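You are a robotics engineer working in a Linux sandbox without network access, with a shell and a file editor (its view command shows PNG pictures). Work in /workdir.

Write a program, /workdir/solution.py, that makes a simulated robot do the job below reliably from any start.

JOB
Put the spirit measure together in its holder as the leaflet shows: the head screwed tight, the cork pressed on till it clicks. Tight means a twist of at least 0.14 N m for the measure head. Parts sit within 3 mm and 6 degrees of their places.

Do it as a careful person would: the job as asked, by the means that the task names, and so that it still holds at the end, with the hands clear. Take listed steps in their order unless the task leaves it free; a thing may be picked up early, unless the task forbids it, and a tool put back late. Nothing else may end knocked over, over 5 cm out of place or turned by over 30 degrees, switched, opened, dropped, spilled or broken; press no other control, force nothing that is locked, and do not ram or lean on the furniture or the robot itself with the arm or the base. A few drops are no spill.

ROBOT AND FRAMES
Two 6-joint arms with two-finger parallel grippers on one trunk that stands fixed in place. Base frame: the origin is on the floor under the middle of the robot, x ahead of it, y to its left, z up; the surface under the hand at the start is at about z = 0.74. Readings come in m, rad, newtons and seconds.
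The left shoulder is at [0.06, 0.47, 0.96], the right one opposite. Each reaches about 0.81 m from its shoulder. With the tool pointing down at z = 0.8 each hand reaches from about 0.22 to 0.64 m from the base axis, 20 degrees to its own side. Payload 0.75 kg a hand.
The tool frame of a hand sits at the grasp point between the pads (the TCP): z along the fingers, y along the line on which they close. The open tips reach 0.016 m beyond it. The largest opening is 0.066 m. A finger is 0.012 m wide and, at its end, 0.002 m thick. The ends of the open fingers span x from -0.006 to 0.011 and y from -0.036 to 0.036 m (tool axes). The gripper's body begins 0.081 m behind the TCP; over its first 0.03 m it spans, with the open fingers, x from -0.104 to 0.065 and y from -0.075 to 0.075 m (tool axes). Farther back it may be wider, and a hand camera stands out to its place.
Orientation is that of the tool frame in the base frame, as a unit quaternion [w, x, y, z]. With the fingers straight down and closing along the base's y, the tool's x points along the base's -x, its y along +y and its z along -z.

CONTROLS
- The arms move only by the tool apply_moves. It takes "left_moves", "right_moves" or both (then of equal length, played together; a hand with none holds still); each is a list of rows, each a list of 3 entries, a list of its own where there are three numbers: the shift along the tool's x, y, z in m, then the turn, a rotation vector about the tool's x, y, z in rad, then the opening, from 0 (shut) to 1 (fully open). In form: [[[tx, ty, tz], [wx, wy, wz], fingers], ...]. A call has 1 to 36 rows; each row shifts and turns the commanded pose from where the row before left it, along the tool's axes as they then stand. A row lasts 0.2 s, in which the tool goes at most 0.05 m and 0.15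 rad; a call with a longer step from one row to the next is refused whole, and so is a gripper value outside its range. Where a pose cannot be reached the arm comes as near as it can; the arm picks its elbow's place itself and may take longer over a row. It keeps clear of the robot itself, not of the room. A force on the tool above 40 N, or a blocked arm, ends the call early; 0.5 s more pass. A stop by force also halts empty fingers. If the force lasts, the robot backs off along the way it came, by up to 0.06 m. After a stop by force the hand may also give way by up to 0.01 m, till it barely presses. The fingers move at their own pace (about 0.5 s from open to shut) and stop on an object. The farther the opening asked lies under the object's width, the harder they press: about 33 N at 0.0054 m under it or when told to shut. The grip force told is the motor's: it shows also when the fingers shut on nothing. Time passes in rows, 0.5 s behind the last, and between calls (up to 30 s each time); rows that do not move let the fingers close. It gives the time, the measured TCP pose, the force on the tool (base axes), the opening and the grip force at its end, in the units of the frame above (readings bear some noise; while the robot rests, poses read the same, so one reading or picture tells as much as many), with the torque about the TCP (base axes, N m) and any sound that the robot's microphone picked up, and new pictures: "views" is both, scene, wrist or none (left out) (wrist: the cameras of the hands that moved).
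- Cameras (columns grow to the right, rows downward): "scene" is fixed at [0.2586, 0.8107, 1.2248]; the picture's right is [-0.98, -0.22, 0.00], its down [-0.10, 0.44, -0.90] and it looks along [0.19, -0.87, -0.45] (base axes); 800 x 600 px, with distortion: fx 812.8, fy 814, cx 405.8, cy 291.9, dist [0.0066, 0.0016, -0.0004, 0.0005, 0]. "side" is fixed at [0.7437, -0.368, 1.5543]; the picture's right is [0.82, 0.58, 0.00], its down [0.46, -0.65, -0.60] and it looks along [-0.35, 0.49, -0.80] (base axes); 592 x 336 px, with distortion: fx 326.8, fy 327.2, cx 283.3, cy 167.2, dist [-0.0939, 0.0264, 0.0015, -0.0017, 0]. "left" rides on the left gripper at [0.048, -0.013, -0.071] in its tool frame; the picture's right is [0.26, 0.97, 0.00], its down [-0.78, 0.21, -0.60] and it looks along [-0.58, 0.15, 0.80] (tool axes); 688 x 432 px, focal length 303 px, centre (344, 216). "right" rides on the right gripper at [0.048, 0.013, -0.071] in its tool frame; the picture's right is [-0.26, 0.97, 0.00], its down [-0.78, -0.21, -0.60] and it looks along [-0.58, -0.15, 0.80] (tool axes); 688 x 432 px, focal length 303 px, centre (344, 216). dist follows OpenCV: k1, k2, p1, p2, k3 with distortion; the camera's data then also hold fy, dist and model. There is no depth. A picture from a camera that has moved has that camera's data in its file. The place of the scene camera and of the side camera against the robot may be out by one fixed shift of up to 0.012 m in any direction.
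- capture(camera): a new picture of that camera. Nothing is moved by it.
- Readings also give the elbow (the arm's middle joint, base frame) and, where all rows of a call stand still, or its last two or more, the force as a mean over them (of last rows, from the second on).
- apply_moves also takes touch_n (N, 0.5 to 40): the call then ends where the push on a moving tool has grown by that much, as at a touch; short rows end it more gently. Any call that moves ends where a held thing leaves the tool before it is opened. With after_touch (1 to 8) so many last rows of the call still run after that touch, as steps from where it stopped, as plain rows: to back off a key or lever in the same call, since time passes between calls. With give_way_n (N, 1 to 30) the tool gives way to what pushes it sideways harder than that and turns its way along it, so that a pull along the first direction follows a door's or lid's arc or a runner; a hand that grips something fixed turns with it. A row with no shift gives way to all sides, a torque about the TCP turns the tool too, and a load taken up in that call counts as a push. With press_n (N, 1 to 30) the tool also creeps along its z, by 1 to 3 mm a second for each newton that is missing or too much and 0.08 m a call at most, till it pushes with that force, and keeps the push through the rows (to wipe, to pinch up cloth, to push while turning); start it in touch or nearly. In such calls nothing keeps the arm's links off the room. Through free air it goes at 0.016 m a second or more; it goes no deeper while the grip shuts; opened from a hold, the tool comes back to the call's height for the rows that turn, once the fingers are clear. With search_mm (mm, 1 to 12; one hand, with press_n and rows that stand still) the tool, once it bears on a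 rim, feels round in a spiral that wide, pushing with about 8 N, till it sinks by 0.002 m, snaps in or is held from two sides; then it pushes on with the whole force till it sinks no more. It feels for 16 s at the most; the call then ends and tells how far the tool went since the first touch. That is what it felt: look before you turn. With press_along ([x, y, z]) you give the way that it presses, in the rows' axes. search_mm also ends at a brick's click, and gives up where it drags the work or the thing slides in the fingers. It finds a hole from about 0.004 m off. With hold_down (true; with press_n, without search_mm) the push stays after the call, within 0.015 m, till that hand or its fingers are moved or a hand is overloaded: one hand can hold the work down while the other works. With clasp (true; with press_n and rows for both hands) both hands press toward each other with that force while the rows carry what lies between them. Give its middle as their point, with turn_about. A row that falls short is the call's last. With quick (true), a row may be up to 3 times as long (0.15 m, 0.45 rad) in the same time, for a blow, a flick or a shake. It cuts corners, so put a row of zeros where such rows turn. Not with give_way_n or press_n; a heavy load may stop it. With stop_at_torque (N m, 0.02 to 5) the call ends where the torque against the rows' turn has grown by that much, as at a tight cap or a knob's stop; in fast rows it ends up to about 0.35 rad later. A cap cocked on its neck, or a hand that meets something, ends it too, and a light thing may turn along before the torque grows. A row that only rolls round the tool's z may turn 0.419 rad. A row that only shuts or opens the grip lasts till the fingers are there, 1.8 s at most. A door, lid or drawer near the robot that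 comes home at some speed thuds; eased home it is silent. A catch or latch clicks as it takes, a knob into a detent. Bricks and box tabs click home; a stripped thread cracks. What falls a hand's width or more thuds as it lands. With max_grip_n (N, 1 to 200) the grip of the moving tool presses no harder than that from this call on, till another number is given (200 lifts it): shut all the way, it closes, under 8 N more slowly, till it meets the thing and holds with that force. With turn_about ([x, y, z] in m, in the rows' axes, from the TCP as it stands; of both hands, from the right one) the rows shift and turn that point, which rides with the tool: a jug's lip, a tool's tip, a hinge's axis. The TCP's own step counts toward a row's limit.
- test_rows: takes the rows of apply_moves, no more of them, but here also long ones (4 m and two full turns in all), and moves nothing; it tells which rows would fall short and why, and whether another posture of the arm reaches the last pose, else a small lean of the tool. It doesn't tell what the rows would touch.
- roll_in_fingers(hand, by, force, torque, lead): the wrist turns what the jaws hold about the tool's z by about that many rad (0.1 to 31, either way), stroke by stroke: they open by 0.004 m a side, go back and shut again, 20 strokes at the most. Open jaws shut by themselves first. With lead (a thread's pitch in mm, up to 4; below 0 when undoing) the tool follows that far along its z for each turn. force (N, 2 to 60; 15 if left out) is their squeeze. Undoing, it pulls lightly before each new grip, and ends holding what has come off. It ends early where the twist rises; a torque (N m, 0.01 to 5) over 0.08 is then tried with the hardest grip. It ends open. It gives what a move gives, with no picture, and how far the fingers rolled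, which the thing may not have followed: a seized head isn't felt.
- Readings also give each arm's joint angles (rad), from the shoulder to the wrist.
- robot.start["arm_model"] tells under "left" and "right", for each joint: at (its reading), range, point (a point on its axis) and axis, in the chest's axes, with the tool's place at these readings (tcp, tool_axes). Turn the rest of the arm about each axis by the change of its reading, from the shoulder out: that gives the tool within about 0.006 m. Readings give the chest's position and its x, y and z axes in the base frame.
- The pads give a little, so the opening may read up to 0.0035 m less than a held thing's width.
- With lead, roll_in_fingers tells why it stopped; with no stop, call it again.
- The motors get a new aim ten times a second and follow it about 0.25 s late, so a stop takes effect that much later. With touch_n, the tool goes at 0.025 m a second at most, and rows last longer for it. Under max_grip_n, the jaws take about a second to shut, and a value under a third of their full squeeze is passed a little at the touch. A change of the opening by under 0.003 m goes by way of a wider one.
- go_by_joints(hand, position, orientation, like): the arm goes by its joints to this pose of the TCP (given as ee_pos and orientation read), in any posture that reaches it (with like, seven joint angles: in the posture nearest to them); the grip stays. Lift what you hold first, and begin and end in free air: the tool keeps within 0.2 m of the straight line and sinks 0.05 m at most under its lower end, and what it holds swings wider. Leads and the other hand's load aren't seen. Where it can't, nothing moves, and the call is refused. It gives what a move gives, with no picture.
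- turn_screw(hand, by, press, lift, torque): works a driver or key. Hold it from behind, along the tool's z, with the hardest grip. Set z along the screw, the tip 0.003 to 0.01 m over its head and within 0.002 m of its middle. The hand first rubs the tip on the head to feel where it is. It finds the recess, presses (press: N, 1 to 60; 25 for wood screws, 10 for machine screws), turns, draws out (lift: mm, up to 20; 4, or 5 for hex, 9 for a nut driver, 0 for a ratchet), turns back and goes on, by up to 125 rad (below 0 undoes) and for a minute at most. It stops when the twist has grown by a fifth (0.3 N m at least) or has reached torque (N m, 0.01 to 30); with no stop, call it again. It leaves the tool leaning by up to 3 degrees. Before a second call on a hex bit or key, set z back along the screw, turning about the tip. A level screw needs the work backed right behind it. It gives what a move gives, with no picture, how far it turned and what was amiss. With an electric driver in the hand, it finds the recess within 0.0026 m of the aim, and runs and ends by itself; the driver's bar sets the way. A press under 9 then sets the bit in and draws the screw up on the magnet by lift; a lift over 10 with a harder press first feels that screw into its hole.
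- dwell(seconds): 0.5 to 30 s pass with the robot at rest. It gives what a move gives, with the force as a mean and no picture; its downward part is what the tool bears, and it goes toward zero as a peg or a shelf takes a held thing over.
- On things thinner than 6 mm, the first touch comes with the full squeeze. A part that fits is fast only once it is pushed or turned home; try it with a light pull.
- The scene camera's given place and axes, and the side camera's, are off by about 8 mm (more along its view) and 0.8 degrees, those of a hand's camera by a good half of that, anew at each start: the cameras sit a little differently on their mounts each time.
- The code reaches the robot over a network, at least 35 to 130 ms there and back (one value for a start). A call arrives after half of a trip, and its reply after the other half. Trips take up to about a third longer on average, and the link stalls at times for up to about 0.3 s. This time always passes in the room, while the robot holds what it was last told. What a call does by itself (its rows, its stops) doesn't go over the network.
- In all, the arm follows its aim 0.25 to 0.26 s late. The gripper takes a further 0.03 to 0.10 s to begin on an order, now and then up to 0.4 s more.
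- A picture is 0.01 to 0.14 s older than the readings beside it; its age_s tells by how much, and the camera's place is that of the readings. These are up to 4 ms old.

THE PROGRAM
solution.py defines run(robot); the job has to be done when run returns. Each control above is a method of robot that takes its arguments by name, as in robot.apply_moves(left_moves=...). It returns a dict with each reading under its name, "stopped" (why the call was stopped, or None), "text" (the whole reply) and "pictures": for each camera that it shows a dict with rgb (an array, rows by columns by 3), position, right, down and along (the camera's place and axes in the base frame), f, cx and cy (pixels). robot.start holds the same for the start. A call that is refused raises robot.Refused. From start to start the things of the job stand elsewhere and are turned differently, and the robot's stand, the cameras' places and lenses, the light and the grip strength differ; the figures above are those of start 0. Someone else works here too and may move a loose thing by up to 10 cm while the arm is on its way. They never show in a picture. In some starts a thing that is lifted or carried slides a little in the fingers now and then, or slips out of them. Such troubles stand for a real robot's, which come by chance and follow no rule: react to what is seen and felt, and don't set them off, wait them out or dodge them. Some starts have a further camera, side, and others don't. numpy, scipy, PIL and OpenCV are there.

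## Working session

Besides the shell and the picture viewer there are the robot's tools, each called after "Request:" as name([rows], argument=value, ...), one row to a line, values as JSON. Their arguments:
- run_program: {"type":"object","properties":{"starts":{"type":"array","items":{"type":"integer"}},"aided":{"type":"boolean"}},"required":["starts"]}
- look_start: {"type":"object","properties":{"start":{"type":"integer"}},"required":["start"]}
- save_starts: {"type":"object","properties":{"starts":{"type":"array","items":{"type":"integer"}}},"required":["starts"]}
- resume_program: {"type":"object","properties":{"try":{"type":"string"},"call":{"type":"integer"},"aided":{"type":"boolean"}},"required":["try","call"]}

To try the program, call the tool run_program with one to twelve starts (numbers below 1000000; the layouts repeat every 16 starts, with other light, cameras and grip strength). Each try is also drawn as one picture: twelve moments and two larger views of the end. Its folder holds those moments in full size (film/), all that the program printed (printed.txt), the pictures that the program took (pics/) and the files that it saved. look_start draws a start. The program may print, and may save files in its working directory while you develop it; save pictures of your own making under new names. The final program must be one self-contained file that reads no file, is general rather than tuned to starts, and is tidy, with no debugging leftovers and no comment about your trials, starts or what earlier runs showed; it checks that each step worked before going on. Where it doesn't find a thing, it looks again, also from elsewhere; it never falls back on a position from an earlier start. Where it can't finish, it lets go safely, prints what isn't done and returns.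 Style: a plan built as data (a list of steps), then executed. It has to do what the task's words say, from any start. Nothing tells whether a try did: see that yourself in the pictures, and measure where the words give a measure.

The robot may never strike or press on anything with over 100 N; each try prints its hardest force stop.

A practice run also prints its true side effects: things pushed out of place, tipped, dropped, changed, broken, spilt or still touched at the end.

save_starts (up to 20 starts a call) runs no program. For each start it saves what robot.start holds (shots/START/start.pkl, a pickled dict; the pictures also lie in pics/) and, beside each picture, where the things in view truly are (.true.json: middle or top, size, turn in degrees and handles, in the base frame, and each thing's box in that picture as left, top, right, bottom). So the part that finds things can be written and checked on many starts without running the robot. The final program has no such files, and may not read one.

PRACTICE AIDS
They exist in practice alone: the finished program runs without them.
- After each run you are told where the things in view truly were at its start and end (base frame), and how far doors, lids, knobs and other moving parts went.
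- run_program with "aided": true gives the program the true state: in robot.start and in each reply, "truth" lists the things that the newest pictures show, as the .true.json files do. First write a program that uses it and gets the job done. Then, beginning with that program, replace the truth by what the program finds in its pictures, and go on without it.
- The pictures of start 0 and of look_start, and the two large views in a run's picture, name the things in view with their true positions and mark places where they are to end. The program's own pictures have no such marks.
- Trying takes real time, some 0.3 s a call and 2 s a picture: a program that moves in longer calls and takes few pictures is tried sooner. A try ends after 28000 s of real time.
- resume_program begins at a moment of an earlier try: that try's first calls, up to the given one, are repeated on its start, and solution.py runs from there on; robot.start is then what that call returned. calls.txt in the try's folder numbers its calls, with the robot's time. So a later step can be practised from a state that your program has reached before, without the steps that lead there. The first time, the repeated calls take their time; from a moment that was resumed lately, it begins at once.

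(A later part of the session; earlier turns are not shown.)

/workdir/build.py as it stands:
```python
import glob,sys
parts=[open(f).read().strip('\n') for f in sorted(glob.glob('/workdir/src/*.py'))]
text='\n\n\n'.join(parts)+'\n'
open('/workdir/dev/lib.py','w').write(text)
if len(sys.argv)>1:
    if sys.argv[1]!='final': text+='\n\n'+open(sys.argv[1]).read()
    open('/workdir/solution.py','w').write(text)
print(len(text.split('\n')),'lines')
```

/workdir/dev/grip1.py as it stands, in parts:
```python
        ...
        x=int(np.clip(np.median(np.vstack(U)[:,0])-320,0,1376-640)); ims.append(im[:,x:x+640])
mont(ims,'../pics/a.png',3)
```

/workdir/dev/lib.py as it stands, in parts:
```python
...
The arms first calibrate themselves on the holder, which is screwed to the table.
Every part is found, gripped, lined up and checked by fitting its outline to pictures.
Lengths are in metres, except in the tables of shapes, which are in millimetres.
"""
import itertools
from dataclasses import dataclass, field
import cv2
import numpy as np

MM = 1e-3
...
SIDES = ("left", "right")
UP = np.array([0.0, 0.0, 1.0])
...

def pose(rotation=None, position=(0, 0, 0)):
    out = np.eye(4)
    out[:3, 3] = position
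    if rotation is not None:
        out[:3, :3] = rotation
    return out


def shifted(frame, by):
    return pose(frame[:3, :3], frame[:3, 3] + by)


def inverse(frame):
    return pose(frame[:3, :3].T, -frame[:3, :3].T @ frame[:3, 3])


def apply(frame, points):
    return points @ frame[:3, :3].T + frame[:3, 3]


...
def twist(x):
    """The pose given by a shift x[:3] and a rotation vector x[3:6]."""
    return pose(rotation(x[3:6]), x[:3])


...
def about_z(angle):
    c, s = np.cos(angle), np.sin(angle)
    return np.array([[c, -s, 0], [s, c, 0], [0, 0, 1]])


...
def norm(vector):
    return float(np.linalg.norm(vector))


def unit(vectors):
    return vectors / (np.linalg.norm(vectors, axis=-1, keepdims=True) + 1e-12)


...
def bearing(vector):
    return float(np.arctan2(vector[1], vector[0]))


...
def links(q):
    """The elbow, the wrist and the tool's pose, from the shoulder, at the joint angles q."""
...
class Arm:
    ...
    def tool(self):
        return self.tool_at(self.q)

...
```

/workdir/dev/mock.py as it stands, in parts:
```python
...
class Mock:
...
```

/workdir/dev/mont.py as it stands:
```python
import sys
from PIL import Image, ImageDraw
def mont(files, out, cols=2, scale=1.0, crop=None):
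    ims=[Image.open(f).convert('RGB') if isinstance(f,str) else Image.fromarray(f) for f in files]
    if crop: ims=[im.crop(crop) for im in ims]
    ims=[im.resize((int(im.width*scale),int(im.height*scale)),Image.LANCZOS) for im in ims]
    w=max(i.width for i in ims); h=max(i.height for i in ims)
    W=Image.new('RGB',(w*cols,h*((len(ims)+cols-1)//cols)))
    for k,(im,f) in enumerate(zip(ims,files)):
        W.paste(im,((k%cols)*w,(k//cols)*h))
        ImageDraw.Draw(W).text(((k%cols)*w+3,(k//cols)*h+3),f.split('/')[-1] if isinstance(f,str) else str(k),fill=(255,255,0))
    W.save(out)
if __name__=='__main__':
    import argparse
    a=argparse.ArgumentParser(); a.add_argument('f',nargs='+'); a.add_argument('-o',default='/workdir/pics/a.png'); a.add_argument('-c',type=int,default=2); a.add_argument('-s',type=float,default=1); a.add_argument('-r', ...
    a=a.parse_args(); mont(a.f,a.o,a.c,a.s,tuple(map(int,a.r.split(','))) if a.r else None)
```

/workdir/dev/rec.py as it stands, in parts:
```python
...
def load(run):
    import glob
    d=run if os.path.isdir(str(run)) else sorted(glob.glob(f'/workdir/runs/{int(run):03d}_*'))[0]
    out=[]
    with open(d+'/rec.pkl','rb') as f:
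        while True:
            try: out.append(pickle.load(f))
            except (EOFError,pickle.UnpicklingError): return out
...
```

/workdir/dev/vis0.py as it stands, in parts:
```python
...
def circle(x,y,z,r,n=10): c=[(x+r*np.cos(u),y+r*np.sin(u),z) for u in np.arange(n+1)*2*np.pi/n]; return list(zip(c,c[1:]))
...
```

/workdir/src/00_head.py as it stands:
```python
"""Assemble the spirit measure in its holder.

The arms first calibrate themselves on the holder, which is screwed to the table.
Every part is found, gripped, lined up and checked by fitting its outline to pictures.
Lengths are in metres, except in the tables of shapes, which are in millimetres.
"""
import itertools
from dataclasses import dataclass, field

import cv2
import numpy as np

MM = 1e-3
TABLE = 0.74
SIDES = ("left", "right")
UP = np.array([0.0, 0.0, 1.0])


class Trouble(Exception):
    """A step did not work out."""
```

View /workdir/pics/a.png

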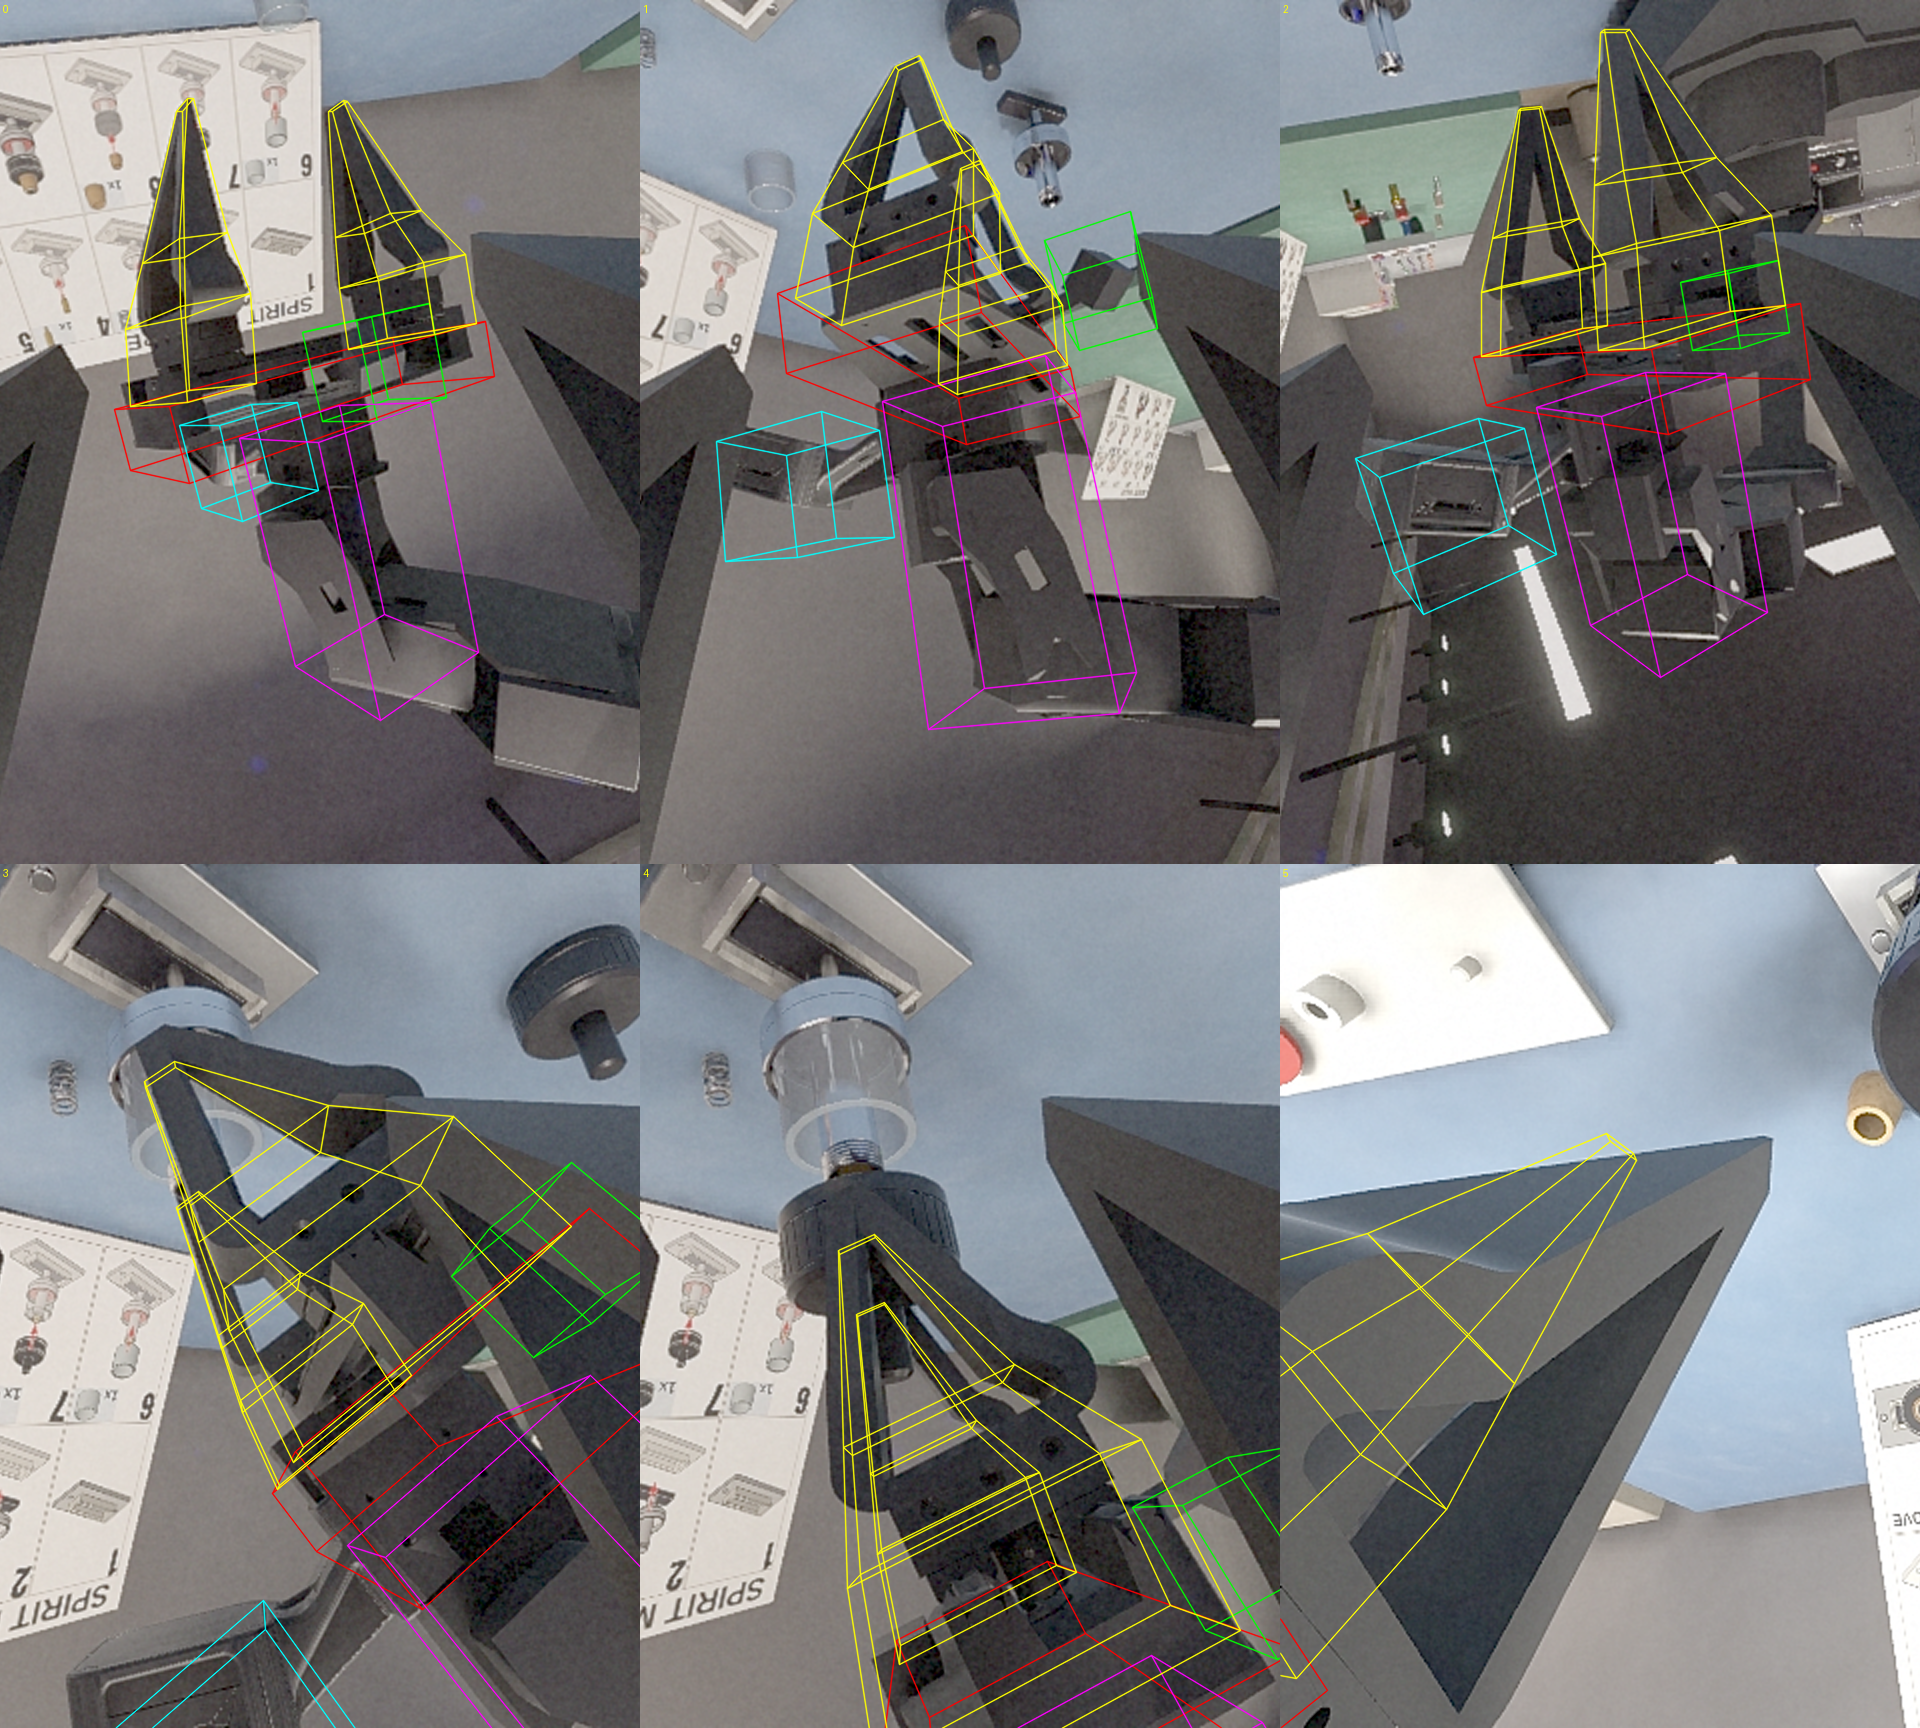

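```bash
cd /workdir/src; cat > 30_vision.py <<'E'
# ---------------------------------------------------------------- pictures and outlines

def camera_pose(shot):
    left, _, right = np.linalg.svd(np.array([shot["right"], shot["down"], shot["along"]]).T)
    return pose(left @ right, shot["position"])


def sample(image, pixels, outside=0.0):
    """The image's values at an array of (column, row) places."""
    count = pixels.size // 2
    places = np.zeros((count // 256 + 1, 256, 2), np.float32)
    places.reshape(-1, 2)[:count] = np.clip(pixels.reshape(-1, 2), -99, 9999)
    values = cv2.remap(image, places, None, cv2.INTER_LINEAR, borderValue=(outside,) * 4)
    return values.reshape((-1,) + image.shape[2:])[:count].reshape(pixels.shape[:-1] + image.shape[2:])


def lattice(*axes):
    return np.stack(np.meshgrid(*axes, indexing="ij"), -1).reshape(-1, len(axes)).astype(float)


def span(reach, step):
    return np.arange(-round(reach / step), round(reach / step) + 1) * step


class Picture:
    """A picture, its camera's pose, and how near the robot itself comes at each pixel."""

    def __init__(self, shot):
        self.focal = np.array([shot["f"], shot.get("fy", shot["f"])])
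        self.centre = np.array([shot["cx"], shot["cy"]]) - 0.5
        rgb = np.ascontiguousarray(shot["rgb"])
        if "dist" in shot:
            lens = np.vstack([np.c_[np.diag(self.focal), self.centre], UP])
            rgb = cv2.undistort(rgb, lens, np.array(shot["dist"], float))
        self.image = cv2.GaussianBlur(rgb.astype(np.float32), (0, 0), 0.7)
        self.pose = camera_pose(shot)
        self.cover = np.full(rgb.shape[:2], 9.0, np.float32)
        self.arm = self.q = None

    def pixels(self, seen):
        """Pixels of points given in the camera's frame."""
        return seen[..., :2] / np.maximum(seen[..., 2:], 0.005) * self.focal + self.centre

    def shows(self, seen):
        return (seen[..., 2] > 0.02) & (sample(self.cover, self.pixels(seen), -999.0) > seen[..., 2])

    def hide_behind(self, hulls):
        for hull in hulls:
            seen = apply(inverse(self.pose), hull)
            if seen[:, 2].min() > 0.004:
                mask = np.zeros(self.cover.shape, np.uint8)
                corners = cv2.convexHull(np.clip(self.pixels(seen), -5000, 5000).astype(np.int32))
                cv2.fillConvexPoly(mask, corners, 1)
                cv2.polylines(mask, [corners], True, 1, 5)
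                np.minimum(self.cover, seen[:, 2].min(), out=self.cover, where=mask > 0)

    def directions(self, blur):
        """At each pixel, the direction of the edges nearby as a doubled angle, shorter where there are none."""
        gx, gy = (cv2.Sobel(self.image, -1, *order, scale=1 / 8) for order in ((1, 0), (0, 1)))
        doubled = np.dstack([(gx * gx - gy * gy).sum(2), 2 * (gx * gy).sum(2)])
        strength = np.hypot(doubled[..., 0], doubled[..., 1])[..., None]
        spread = cv2.GaussianBlur(np.dstack([doubled, strength]) / (strength + 40), (0, 0), blur)
        return spread[..., :2] / (spread[..., 2:] + 0.25)

    def edges(self, pixels, normals, reach):
        """How far along its normal each pixel is from the likeliest edge, and how clear that edge is."""
        along = span(reach + 2, 0.5)
        sideways = normals[:, ::-1] * [1, -1]
        strips = sample(self.image, pixels[:, None, None] + along[:, None, None] * normals[:, None, None]
                        + np.array([-1.5, 0, 1.5])[:, None] * sideways[:, None, None])
        across = np.linalg.norm((strips[:, 3:] - strips[:, :-3]).mean(2), axis=2) / 1.5
        skew = np.linalg.norm(strips[:, 2:-2, 2] - strips[:, 2:-2, 0], axis=2) / 3
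        middle, places = across[:, 1:-1], along[2:-3] + 0.25
        peak = (middle >= across[:, :-2]) & (middle > across[:, 2:]) & (middle > 2 * skew[:, 1:])
        clarity = peak * middle ** 2 / (middle ** 2 + 16)
        best, rows = (clarity * np.exp(-0.5 * (places / (0.6 * reach)) ** 2)).argmax(1), np.arange(len(pixels))
        a, b, c = (across[rows, best + k] for k in range(3))
        return places[best] + np.clip(0.25 * (a - c) / np.minimum(a - 2 * b + c, -1e-6), -0.5, 0.5), clarity[rows, best]


class Shape:
    """A thing's form in its own frame, given in millimetres.

    profile: (radius, height) round a turned part; rings (radius, height), sides (radius, height,
    radius, height) and lines: the edges that show; faces: parallelograms that hide;
    solids: (half length, half width, bottom, top) of boxes, or (radius, bottom, top) of cylinders.
    """

    def __init__(self, profile=(), rings=(), sides=(), lines=(), faces=(), solids=()):
        profile = np.reshape(profile, (-1, 2)) * MM
        self.cones = np.c_[profile[:-1], profile[1:]]
        self.rings = np.reshape(rings, (-1, 2)) * MM
        self.sides = np.reshape(sides, (-1, 4)) * MM
        self.lines = np.reshape(lines, (-1, 2, 3)) * MM
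        faces = np.reshape(faces, (-1, 3, 3)) * MM
        u, v = faces[:, 1] - faces[:, 0], faces[:, 2] - faces[:, 0]
        self.corners, self.flatten = faces[:, 0], np.linalg.inv(np.stack([u, v, np.cross(u, v)], 1))
        self.solids = [np.multiply(solid, MM) for solid in solids]

    def outline(self, eye, spacing):
        """Points and directions along all edges, hidden or not, for an eye in the thing's frame."""
        lines, facing, points, directions = list(self.lines), bearing(eye), [], []
        for r0, z0, r1, z1 in self.sides:
            cosine = (r0 + (r1 - r0) * (eye[2] - z0) / (z1 - z0)) / (norm(eye[:2]) + 1e-9)
            for sign in (-1, 1) if abs(cosine) < 1 else ():
                lines.append(np.array([[r0, 0, z0], [r1, 0, z1]]) @ about_z(facing + sign * np.arccos(cosine)).T)
        for a, b in lines:
            count = max(1, round(norm(b - a) / spacing))
            points.append(a + np.outer((np.arange(count) + 0.5) / count, b - a))
            directions.append(np.tile(unit(b - a), (count, 1)))
        for radius, z in self.rings:
            angles = facing + np.linspace(0, 2 * np.pi, max(8, int(2 * np.pi * radius / spacing)), endpoint=False)
            points.append(np.c_[radius * np.cos(angles), radius * np.sin(angles), np.full(len(angles), z)])
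            directions.append(np.c_[-np.sin(angles), np.cos(angles), 0 * angles])
        return np.vstack(points), np.vstack(directions)

    def hides(self, points, eye):
        """Which points the thing hides from the eye."""
        rays, hidden = eye - points, np.zeros(len(points), bool)
        least = 0.6 * MM / np.linalg.norm(rays, axis=1)
        with np.errstate(all="ignore"):
            r0, z0, r1, z1 = self.cones.T[..., None]
            z1 = z1 + 2e-5 * (z1 == z0)
            slope = (r1 - r0) / (z1 - z0)
            radius = r0 + slope * (points[:, 2] - z0)
            a = (rays[:, :2] ** 2).sum(1) - (slope * rays[:, 2]) ** 2
            b = (points[:, :2] * rays[:, :2]).sum(1) - radius * slope * rays[:, 2]
            root = np.sqrt(b * b - a * ((points[:, :2] ** 2).sum(1) - radius ** 2))
            for t in ((-b - root) / a, (root - b) / a):
                share = (points[:, 2] + t * rays[:, 2] - z0) / (z1 - z0)
                hidden |= ((t > least) & (t < 1) & (share > 0) & (share < 1)).any(0)
            start, way = (points - self.corners[:, None]) @ self.flatten, rays @ self.flatten
            t = -start[..., 2] / way[..., 2]
            hit = start[..., :2] + t[..., None] * way[..., :2]
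            return hidden | ((t > least) & (t < 1) & (np.abs(hit - 0.5) < 0.5).all(2)).any(0)

    def distance(self, points):
        """How far points in the thing's frame are from it."""
        nearest = np.full(len(points), 9.0)
        for *half, bottom, top in self.solids:
            level = np.abs(points[:, :2]) if len(half) == 2 else np.hypot(points[:, :1], points[:, 1:2])
            out = np.c_[level - half, np.maximum(bottom - points[:, 2], points[:, 2] - top)]
            nearest = np.minimum(nearest, np.linalg.norm(np.maximum(out, 0), axis=1) + np.minimum(out.max(1), 0))
        return nearest

    def cloud(self):
        """Points that fill the thing."""
        clouds = []
        for *half, bottom, top in self.solids:
            level = (lattice(np.linspace(-1, 1, 7), [-1, 1]) * half if len(half) == 2 else
                     np.array([about_z(angle)[:2, 0] for angle in np.arange(12) * np.pi / 6]) * half)
            clouds += [np.c_[level, np.full(len(level), z)] for z in np.linspace(bottom, top, 3)]
        return np.vstack(clouds)


class Sight:
    """A shape as one picture should show it; `frame` and the frames of `others` are in the camera's."""

    def __init__(self, picture, shape, frame, others=()):
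        self.picture, self.shape, self.frame, self.others = picture, shape, frame, others

    def trace(self, spacing=4):
        """Find the visible points of the outline, their pixels and their normals."""
        eye = inverse(self.frame)[:3, 3]
        points, directions = self.shape.outline(eye, spacing * norm(eye) / self.picture.focal[0])
        seen = apply(self.frame, points)
        keep = self.picture.shows(seen) & ~self.shape.hides(points, eye)
        for shape, frame in self.others:
            keep[keep] = ~shape.hides(apply(inverse(frame), seen[keep]), inverse(frame)[:3, 3])
        self.points, self.seen = points[keep], seen[keep]
        self.pixels = self.picture.pixels(self.seen)
        ahead = self.picture.pixels(apply(self.frame, self.points + 1e-4 * directions[keep]))
        self.normals = unit(ahead - self.pixels)[:, ::-1] * [-1, 1]
        return self

    def match(self, shifts, directions):
        """The outline's agreement with the edges, summed over its points, for many shifts in the camera's frame."""
        x, y = self.normals.T
        doubled = np.c_[x * x - y * y, 2 * x * y].astype(np.float32).ravel()
        seen, scores = self.seen.astype(np.float32), []
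        for batch in np.array_split(shifts.astype(np.float32), len(shifts) * len(seen) // 200000 + 1):
            scores.append(sample(directions, self.picture.pixels(batch[:, None] + seen)).reshape(len(batch), -1) @ doubled)
        return np.concatenate(scores)


def fit(sights, sigma, reaches, start=None):
    """Find the x, near zero within sigma, for which the outlines sights(x) lie on the pictures' edges.

    Gives x, its information matrix, and for each sight the points on an edge and the points in view.
    """
    prior = np.diag(1 / np.square(sigma))
    x = np.zeros(len(prior)) if start is None else np.array(start, float)
    for reach in reaches:
        nudged, rows = [sights(x + 1e-6 * axis) for axis in np.eye(len(x))], []
        for k, sight in enumerate(sights(x)):
            picture = sight.trace().picture
            moves = np.array([picture.pixels(apply(other[k].frame, sight.points)) for other in nudged]) - sight.pixels
            rows.append(((moves * sight.normals).sum(2).T / 1e-6, *picture.edges(sight.pixels, sight.normals, reach)))
        slopes, offsets, clarity = (np.concatenate(column) for column in zip(*rows))
        step, scale = np.zeros(len(x)), max(0.5, reach / 4)
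        for _ in range(4):
            weights = clarity / (scale ** 2 + (offsets - slopes @ step) ** 2) / 4
            information = slopes.T @ (slopes * weights[:, None]) + prior
            step = np.linalg.solve(information, slopes.T @ (weights * offsets) - prior @ x)
        x = x + step
    tally = np.array([((clear * (np.abs(off - slope @ step) < 0.9)).sum(), len(off)) for slope, off, clear in rows])
    return x, information, tally


def share(tally):
    """The part of an outline that lies on edges; few points in view count for little."""
    hits, points = np.reshape(tally, (-1, 2)).sum(0)
    return hits / (points + 8)
E
cat > 40_shapes.py <<'E'
# ---------------------------------------------------------------- what things look like

def rectangle(a, b, z):
    corners = [(-a, -b, z), (a, -b, z), (a, b, z), (-a, b, z)]
    return list(zip(corners, corners[1:] + corners[:1]))


def block_lines(a, b, bottom, top):
    return rectangle(a, b, bottom) + rectangle(a, b, top) + [(p, p[:2] + (top,)) for p, _ in rectangle(a, b, bottom)]


def walls(a, b, bottom, top):
    return [(p, q, p[:2] + (top,)) for p, q in rectangle(a, b, bottom)]


def lid(a, b, z):
    return [((-a, -b, z), (a, -b, z), (-a, b, z))]


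def finger_edges(sign):
    lines = [((7.5, 0, 17.1), (-0.5, 0, 17.1)), ((-2.1, 0.1, 15.1), (-26, 6.8, -50)), ((8.6, 2.6, 16), (14.3, 15, -12.5))]
    return Shape(lines=np.multiply(lines, [1, sign, 1]))


FINGER_EDGES = {sign: finger_edges(sign) for sign in (-1, 1)}
FINGER_SECTIONS = [(17, -1.5, 8.5, 0, 2.2), (2, -7, 11.5, 1.5, 8.7), (-14, -13, 15, 3, 15.7), (-30, -19, 19, 4.5, 23),
                   (-41, -23, 27, 5.5, 29), (-54, -28, 29, 7, 33), (-70, -32, 22, 9, 35)]
HAND_BOXES = [((-33, 23), (-75, 75), (-101, -69)), ((-108, -30), (-23, 23), (-142, -102)),
              ((-36, 30), (-28, 28), (-215, -101))]

SHAPES = {
    "holder": Shape(
        lines=rectangle(28.7, 53.7, 7.6) + block_lines(14.5, 37.5, 8, 20) + rectangle(9.5, 32.5, 18) + rectangle(9.5, 32.5, 8),
        faces=lid(28.7, 53.7, 7.6) + walls(14.5, 37.5, 8, 20) + walls(11.5, 34.5, 8, 20) + walls(9.5, 32.5, 8, 18),
        solids=[(29, 54, 0, 9), (14.5, 37.5, 0, 20)]),
    "board": Shape(
        lines=rectangle(99.7, 34.7, 7.7), faces=lid(99.7, 34.7, 7.7), solids=[(100, 35, 0, 8), (8, 0, 22)]),
    "body": Shape(
        profile=[(5.8, 10), (5.8, 24), (24, 40), (24, 56), (21.7, 56), (21.7, 46), (9, 46), (9, 94), (7, 94), (7, 46)],
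        rings=[(24, 40), (24, 56), (21.7, 56), (9, 94), (7, 94)], sides=[(24, 40, 24, 56), (9, 56, 9, 94)],
        lines=block_lines(9, 32, 0, 10), faces=lid(9, 32, 10) + walls(9, 32, 0, 10),
        solids=[(9, 32, 0, 10), (24, 26, 56), (9, 0, 94)]),
    "spring": Shape(
        rings=[(5.6, 0.3), (5.6, 21.7)], sides=[(5.5, 0, 5.5, 22)], solids=[(5.8, 0, 22)]),
    "plunger": Shape(
        profile=[(0, 0), (2.6, 0), (2.6, 12), (5.8, 14), (5.8, 46), (0, 46)],
        rings=[(2.6, 0), (5.8, 14), (5.6, 45.7)], sides=[(2.6, 0, 2.6, 12), (5.8, 14, 5.8, 45.5)],
        solids=[(2.6, 0, 13), (5.8, 13, 46)]),
    "seal": Shape(
        profile=[(9.8, 0), (21, 0), (21, 5), (9.8, 5), (9.8, 0)],
        rings=[(21, 0), (21, 5), (9.8, 5)], sides=[(21, 0, 21, 5)], solids=[(21, 0, 5)]),
    "chamber": Shape(
        rings=[(21, 0), (21, 36), (18, 36)], sides=[(21, 0, 21, 36)], solids=[(21, 0, 36)]),
    "head": Shape(
        profile=[(0, 0), (24.4, 0), (25.3, 6), (25.3, 22), (25, 25), (23, 27), (6.8, 27), (6.8, 50), (5.6, 51), (0, 51)],
        rings=[(24.4, 0), (25, 25), (23, 27), (6.8, 50)], sides=[(25.3, 6, 25.3, 22), (6.8, 27, 6.8, 50)],
        solids=[(25.5, 0, 27), (7, 0, 51)]),
    "cork": Shape(
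        profile=[(7.2, 0), (12.5, 0), (12.5, 9), (10, 24), (7.2, 24), (7.2, 0)],
        rings=[(12.5, 0), (10, 24), (7.2, 24)], sides=[(12.5, 0, 12.5, 9), (12.5, 9, 10, 24)], solids=[(12.5, 0, 24)]),
}


def hand_hulls(side, jaws):
    """The hand as convex pieces, each given by eight corners in the tool's frame."""
    rims = [lattice(section[1:3], np.add(section[3:], jaws / MM / 2), section[:1]) for section in FINGER_SECTIONS]
    fingers = [np.vstack(pair) * [1, sign, 1] for sign in (-1, 1) for pair in zip(rims, rims[1:])]
    camera = ((38, 66), (-29, -1) if side == "left" else (1, 29), (-98, -67))
    boxes = [np.vstack([lattice(x, y, [end]) for end in z]) for x, y, z in HAND_BOXES + [camera]]
    return np.array(fingers + boxes) * MM


def fill(hull, spacing):
    """Points on the surface of a convex piece."""
    cube = hull.reshape(2, 2, 2, 3)
    lengths = [np.linalg.norm(np.diff(cube, axis=k), axis=-1).max() for k in range(3)]
    steps = lattice(*[np.linspace(0, 1, int(length / spacing) + 2) for length in lengths])
    steps = steps[(steps % 1 == 0).any(1)]
    a, b, c = np.stack([1 - steps, steps], -1).transpose(1, 0, 2)
    return np.einsum("ni,nj,nk,ijkd->nd", a, b, c, cube)


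@functools.lru_cache(maxsize=None)
def hand_cloud(side, jaws_mm):
    hulls = hand_hulls(side, jaws_mm * MM)
    return np.vstack([fill(hull, 0.024 if hull[:, 2].max() < -0.1 else 0.013) for hull in hulls])


def limb_hulls(arm, q):
    """The upper arm and the forearm as convex pieces in the room."""
    elbow, wrist, _ = links(q + arm.errors[:6])
    sideways, hulls = about_z(q[0] + arm.errors[0])[:, 1], []
    for a, b in ((0 * elbow, elbow), (elbow, wrist)):
        rim = lattice([-0.035, 0.035], [-0.04, 0.04]) @ np.array([np.cross(sideways, unit(b - a)), sideways])
        ends = [rim + a + (b - a) * k / 3 for k in range(4)]
        hulls += [np.vstack(pair) for pair in zip(ends, ends[1:])]
    return apply(shifted(twist(arm.errors[6:12]), arm.shoulder), np.array(hulls))
E
sed -i 's/^import itertools/import functools\nimport itertools/; s/^import numpy as np/import numpy as np\nfrom scipy.spatial import cKDTree/' 00_head.py
cd ..; python build.py; cd dev; cat > dv.py <<'E'
"""dev drawing helpers"""
from lib import *
from mont import mont
import pickle,json,glob,time
np.set_printoptions(precision=4,suppress=True,linewidth=200)
def show(pic,sights,size=320,pad=20,gamma=.7,text=None,whole=False):
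    U=[s.trace(2.5).pixels for s in sights]; A=np.vstack(U+[np.zeros((0,2))]); h,w=pic.cover.shape
    if not len(A) or whole: A=np.array([[0,0],[w,h]])
    lo=np.maximum(A.min(0)-pad,0).astype(int); hi=np.minimum(A.max(0)+pad,[w,h]).astype(int); zoom=size/max(hi-lo)
    im=cv2.resize((255*(pic.image[lo[1]:hi[1],lo[0]:hi[0]]/255)**gamma).astype(np.uint8),None,fx=zoom,fy=zoom,interpolation=cv2.INTER_CUBIC)
    for k,u in enumerate(U):
        for p in (u-lo+.5)*zoom-.5: cv2.circle(im,(int(p[0]*16),int(p[1]*16)),12,[(0,255,0),(255,0,255),(255,255,0),(0,255,255)][k%4],-1,cv2.LINE_AA,4)
    if text: cv2.putText(im,text,(22,12),0,.42,(255,255,255))
    return im
def shot(s): return pickle.load(open(f'/workdir/shots/{s}/start.pkl','rb'))
def truth(s):
    d={}
    for f in glob.glob(f'/workdir/shots/{s%16}/pics/*.true.json'):
        for t in json.load(open(f))['things']: d[t['name'].split()[-1]]=t
    return d
E
cat > t1.py <<'E'
from dv import *
import mock
ims=[]
for s in range(16):
    m=mock.Mock(s)
    for side in SIDES:
        a=m.A[side]; pic=Picture(m.start['pictures'][side]); t0=time.time()
        def sights(x): return [Sight(pic,FINGER_EDGES[g],inverse(a.mount@twist(x))@pose(None,[0,g*a.width/2,0])) for g in (-1,1)]
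        G=lattice(span(.009,.0007),span(.009,.0007),span(.009,.0015)); D=pic.directions(2.5)
        sc=sum(g.trace(10).match(G,D) for g in sights(np.zeros(6))); k=sc.argmax()
        x,I,t=fit(sights,[.005]*3+[.015]*3,[6,4,3,2,2],np.r_[-G[k],0,0,0])
        print(s,side,(x*1e3).round(1),'sd',(np.sqrt(np.diag(np.linalg.inv(I)))*1e3).round(2),round(share(t),2),'%.2fs'%(time.time()-t0))
        if s in (0,9): 
            pic.pose=a.tool@a.mount@twist(x); im=show(pic,sights(x),688,whole=True); pic.hide_behind(apply(a.tool,hand_hulls(side,a.width))); im[pic.cover<1,0]+=50; ims.append(im)
mont(ims,'../pics/a.png',2)
E
python t1.py
```

```text
569 lines
0 left [ 0.3 -0.8 -6.7 -4.6  6.2 -0.2] sd [0.27 0.26 0.16 2.57 2.59 1.19] 0.94 0.06s
0 right [ 3.1  3.6  1.5 -1.  -2.4 11. ] sd [0.19 0.2  0.13 2.12 2.01 0.9 ] 0.95 0.06s
1 left [-2.3  1.4  0.   2.2  2.9  7.8] sd [0.21 0.22 0.14 2.29 2.19 1.  ] 0.94 0.06s
1 right [ 0.4  5.5 -0.5 -4.8  6.7 -1.2] sd [0.2  0.22 0.13 2.15 2.07 0.95] 0.94 0.05s
2 left [ 0.7 -4.6 -3.7 -2.   2.7  2.1] sd [0.28 0.26 0.16 2.64 2.7  1.2 ] 0.94 0.06s
2 right [  2.4  -2.9  -0.7  -1.1 -11.8  -4.3] sd [0.23 0.23 0.15 2.42 2.37 1.06] 0.94 0.05s
3 left [ -2.8   0.7  -2.8  -0.1  26.6 -15.5] sd [0.24 0.27 0.17 2.8  2.57 1.28] 0.77 0.06s
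3 right [ 1.3  3.   2.4  0.6 -1.8 -2.8] sd [0.18 0.19 0.12 2.01 1.95 0.87] 0.94 0.05s
4 left [-5.9  5.9  9.6  6.7 12.3  0.7] sd [0.23 0.31 0.22 3.24 2.82 1.12] 0.58 0.05s
4 right [-3.5 -3.9 -9.3  0.9 -6.2  1.5] sd [0.33 0.3  0.18 2.9  2.97 1.41] 0.94 0.05s
5 left [ 3.3 -1.3 -4.6  3.  -0.2 -3.4] sd [0.26 0.24 0.15 2.41 2.47 1.13] 0.95 0.06s
5 right [ 3.8 -0.1  0.1  2.2 -4.9  4.9] sd [0.23 0.23 0.14 2.33 2.33 1.05] 0.9 0.06s
6 left [ 2.9  0.2 -7.5 -6.1  8.1  8.2] sd [0.27 0.28 0.17 2.65 2.57 1.25] 0.91 0.06s
6 right [ 3.6 -4.3  6.   1.3  1.1  5.7] sd [0.22 0.2  0.13 2.34 2.36 0.99] 0.94 0.06s
7 left [ 3.2  0.6 -7.8  1.5  2.9 -0.8] sd [0.26 0.27 0.16 2.55 2.51 1.21] 0.95 0.06s
7 right [  1.2   1.8 -10.3   6.6  10.3   5.9] sd [0.26 0.28 0.17 2.57 2.43 1.15] 0.95 0.06s
8 left [ 3.  -0.6  3.5 -6.1  1.1 -2.3] sd [0.22 0.2  0.12 2.21 2.29 0.96] 0.94 0.06s
8 right [ 1.1  2.2 -0.4  3.4  5.8  3.1] sd [0.22 0.23 0.14 2.31 2.27 1.05] 0.94 0.06s
9 left [ 2.7 -1.3  1.9  6.3  0.9 -0.5] sd [0.23 0.22 0.13 2.33 2.41 1.07] 0.94 0.06s
9 right [-1.9 -3.5  1.9  1.2  0.6 -3.7] sd [0.24 0.23 0.14 2.44 2.5  1.11] 0.92 0.06s
10 left [-0.2 -2.4 -0.4 -1.  -3.4 -6.9] sd [0.24 0.23 0.14 2.4  2.4  1.06] 0.95 0.06s
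10 right [ 4.1  0.4 -3.7 -4.5 -9.4  6.1] sd [0.22 0.24 0.15 2.41 2.25 1.05] 0.9 0.06s
11 left [-3.6 -1.  -7.   0.3 -3.6  1.1] sd [0.26 0.27 0.17 2.58 2.49 1.16] 0.95 0.06s
11 right [-0.3 -0.8 -3.6 -7.2 -6.1 -1.5] sd [0.24 0.24 0.15 2.4  2.37 1.09] 0.95 0.05s
12 left [-4.6 -0.3  1.2  4.1  2.9  2.4] sd [0.21 0.22 0.14 2.29 2.18 0.98] 0.95 0.06s
12 right [  1.2   2.1   1.1   3.9 -10.1  -6.1] sd [0.19 0.2  0.13 2.09 2.04 0.92] 0.94 0.06s
13 left [-5.1  0.5 -1.1 -1.7 -0.8 -1.9] sd [0.23 0.23 0.16 2.41 2.28 1.13] 0.87 0.06s
13 right [ 2.8 -3.  -5.7  9.8 -7.3  5.9] sd [0.27 0.27 0.17 2.66 2.59 1.23] 0.93 0.05s
14 left [ 5.1  1.7  1.   6.9 -1.4 -4.3] sd [0.21 0.21 0.13 2.15 2.22 1.03] 0.95 0.05s
14 right [ -7.6  -4.2  -5.5   6.9  27.8 -17.6] sd [0.3  0.29 0.17 2.88 2.99 1.4 ] 0.83 0.05s
15 left [ 1.1 -4.9 -1.1 -5.9  8.1  4.2] sd [0.27 0.24 0.15 2.58 2.7  1.17] 0.92 0.05s
15 right [-0.6 -0.9 -3.3  6.1  4.9 -5.5] sd [0.23 0.23 0.14 2.33 2.31 1.04] 0.95 0.05s
```

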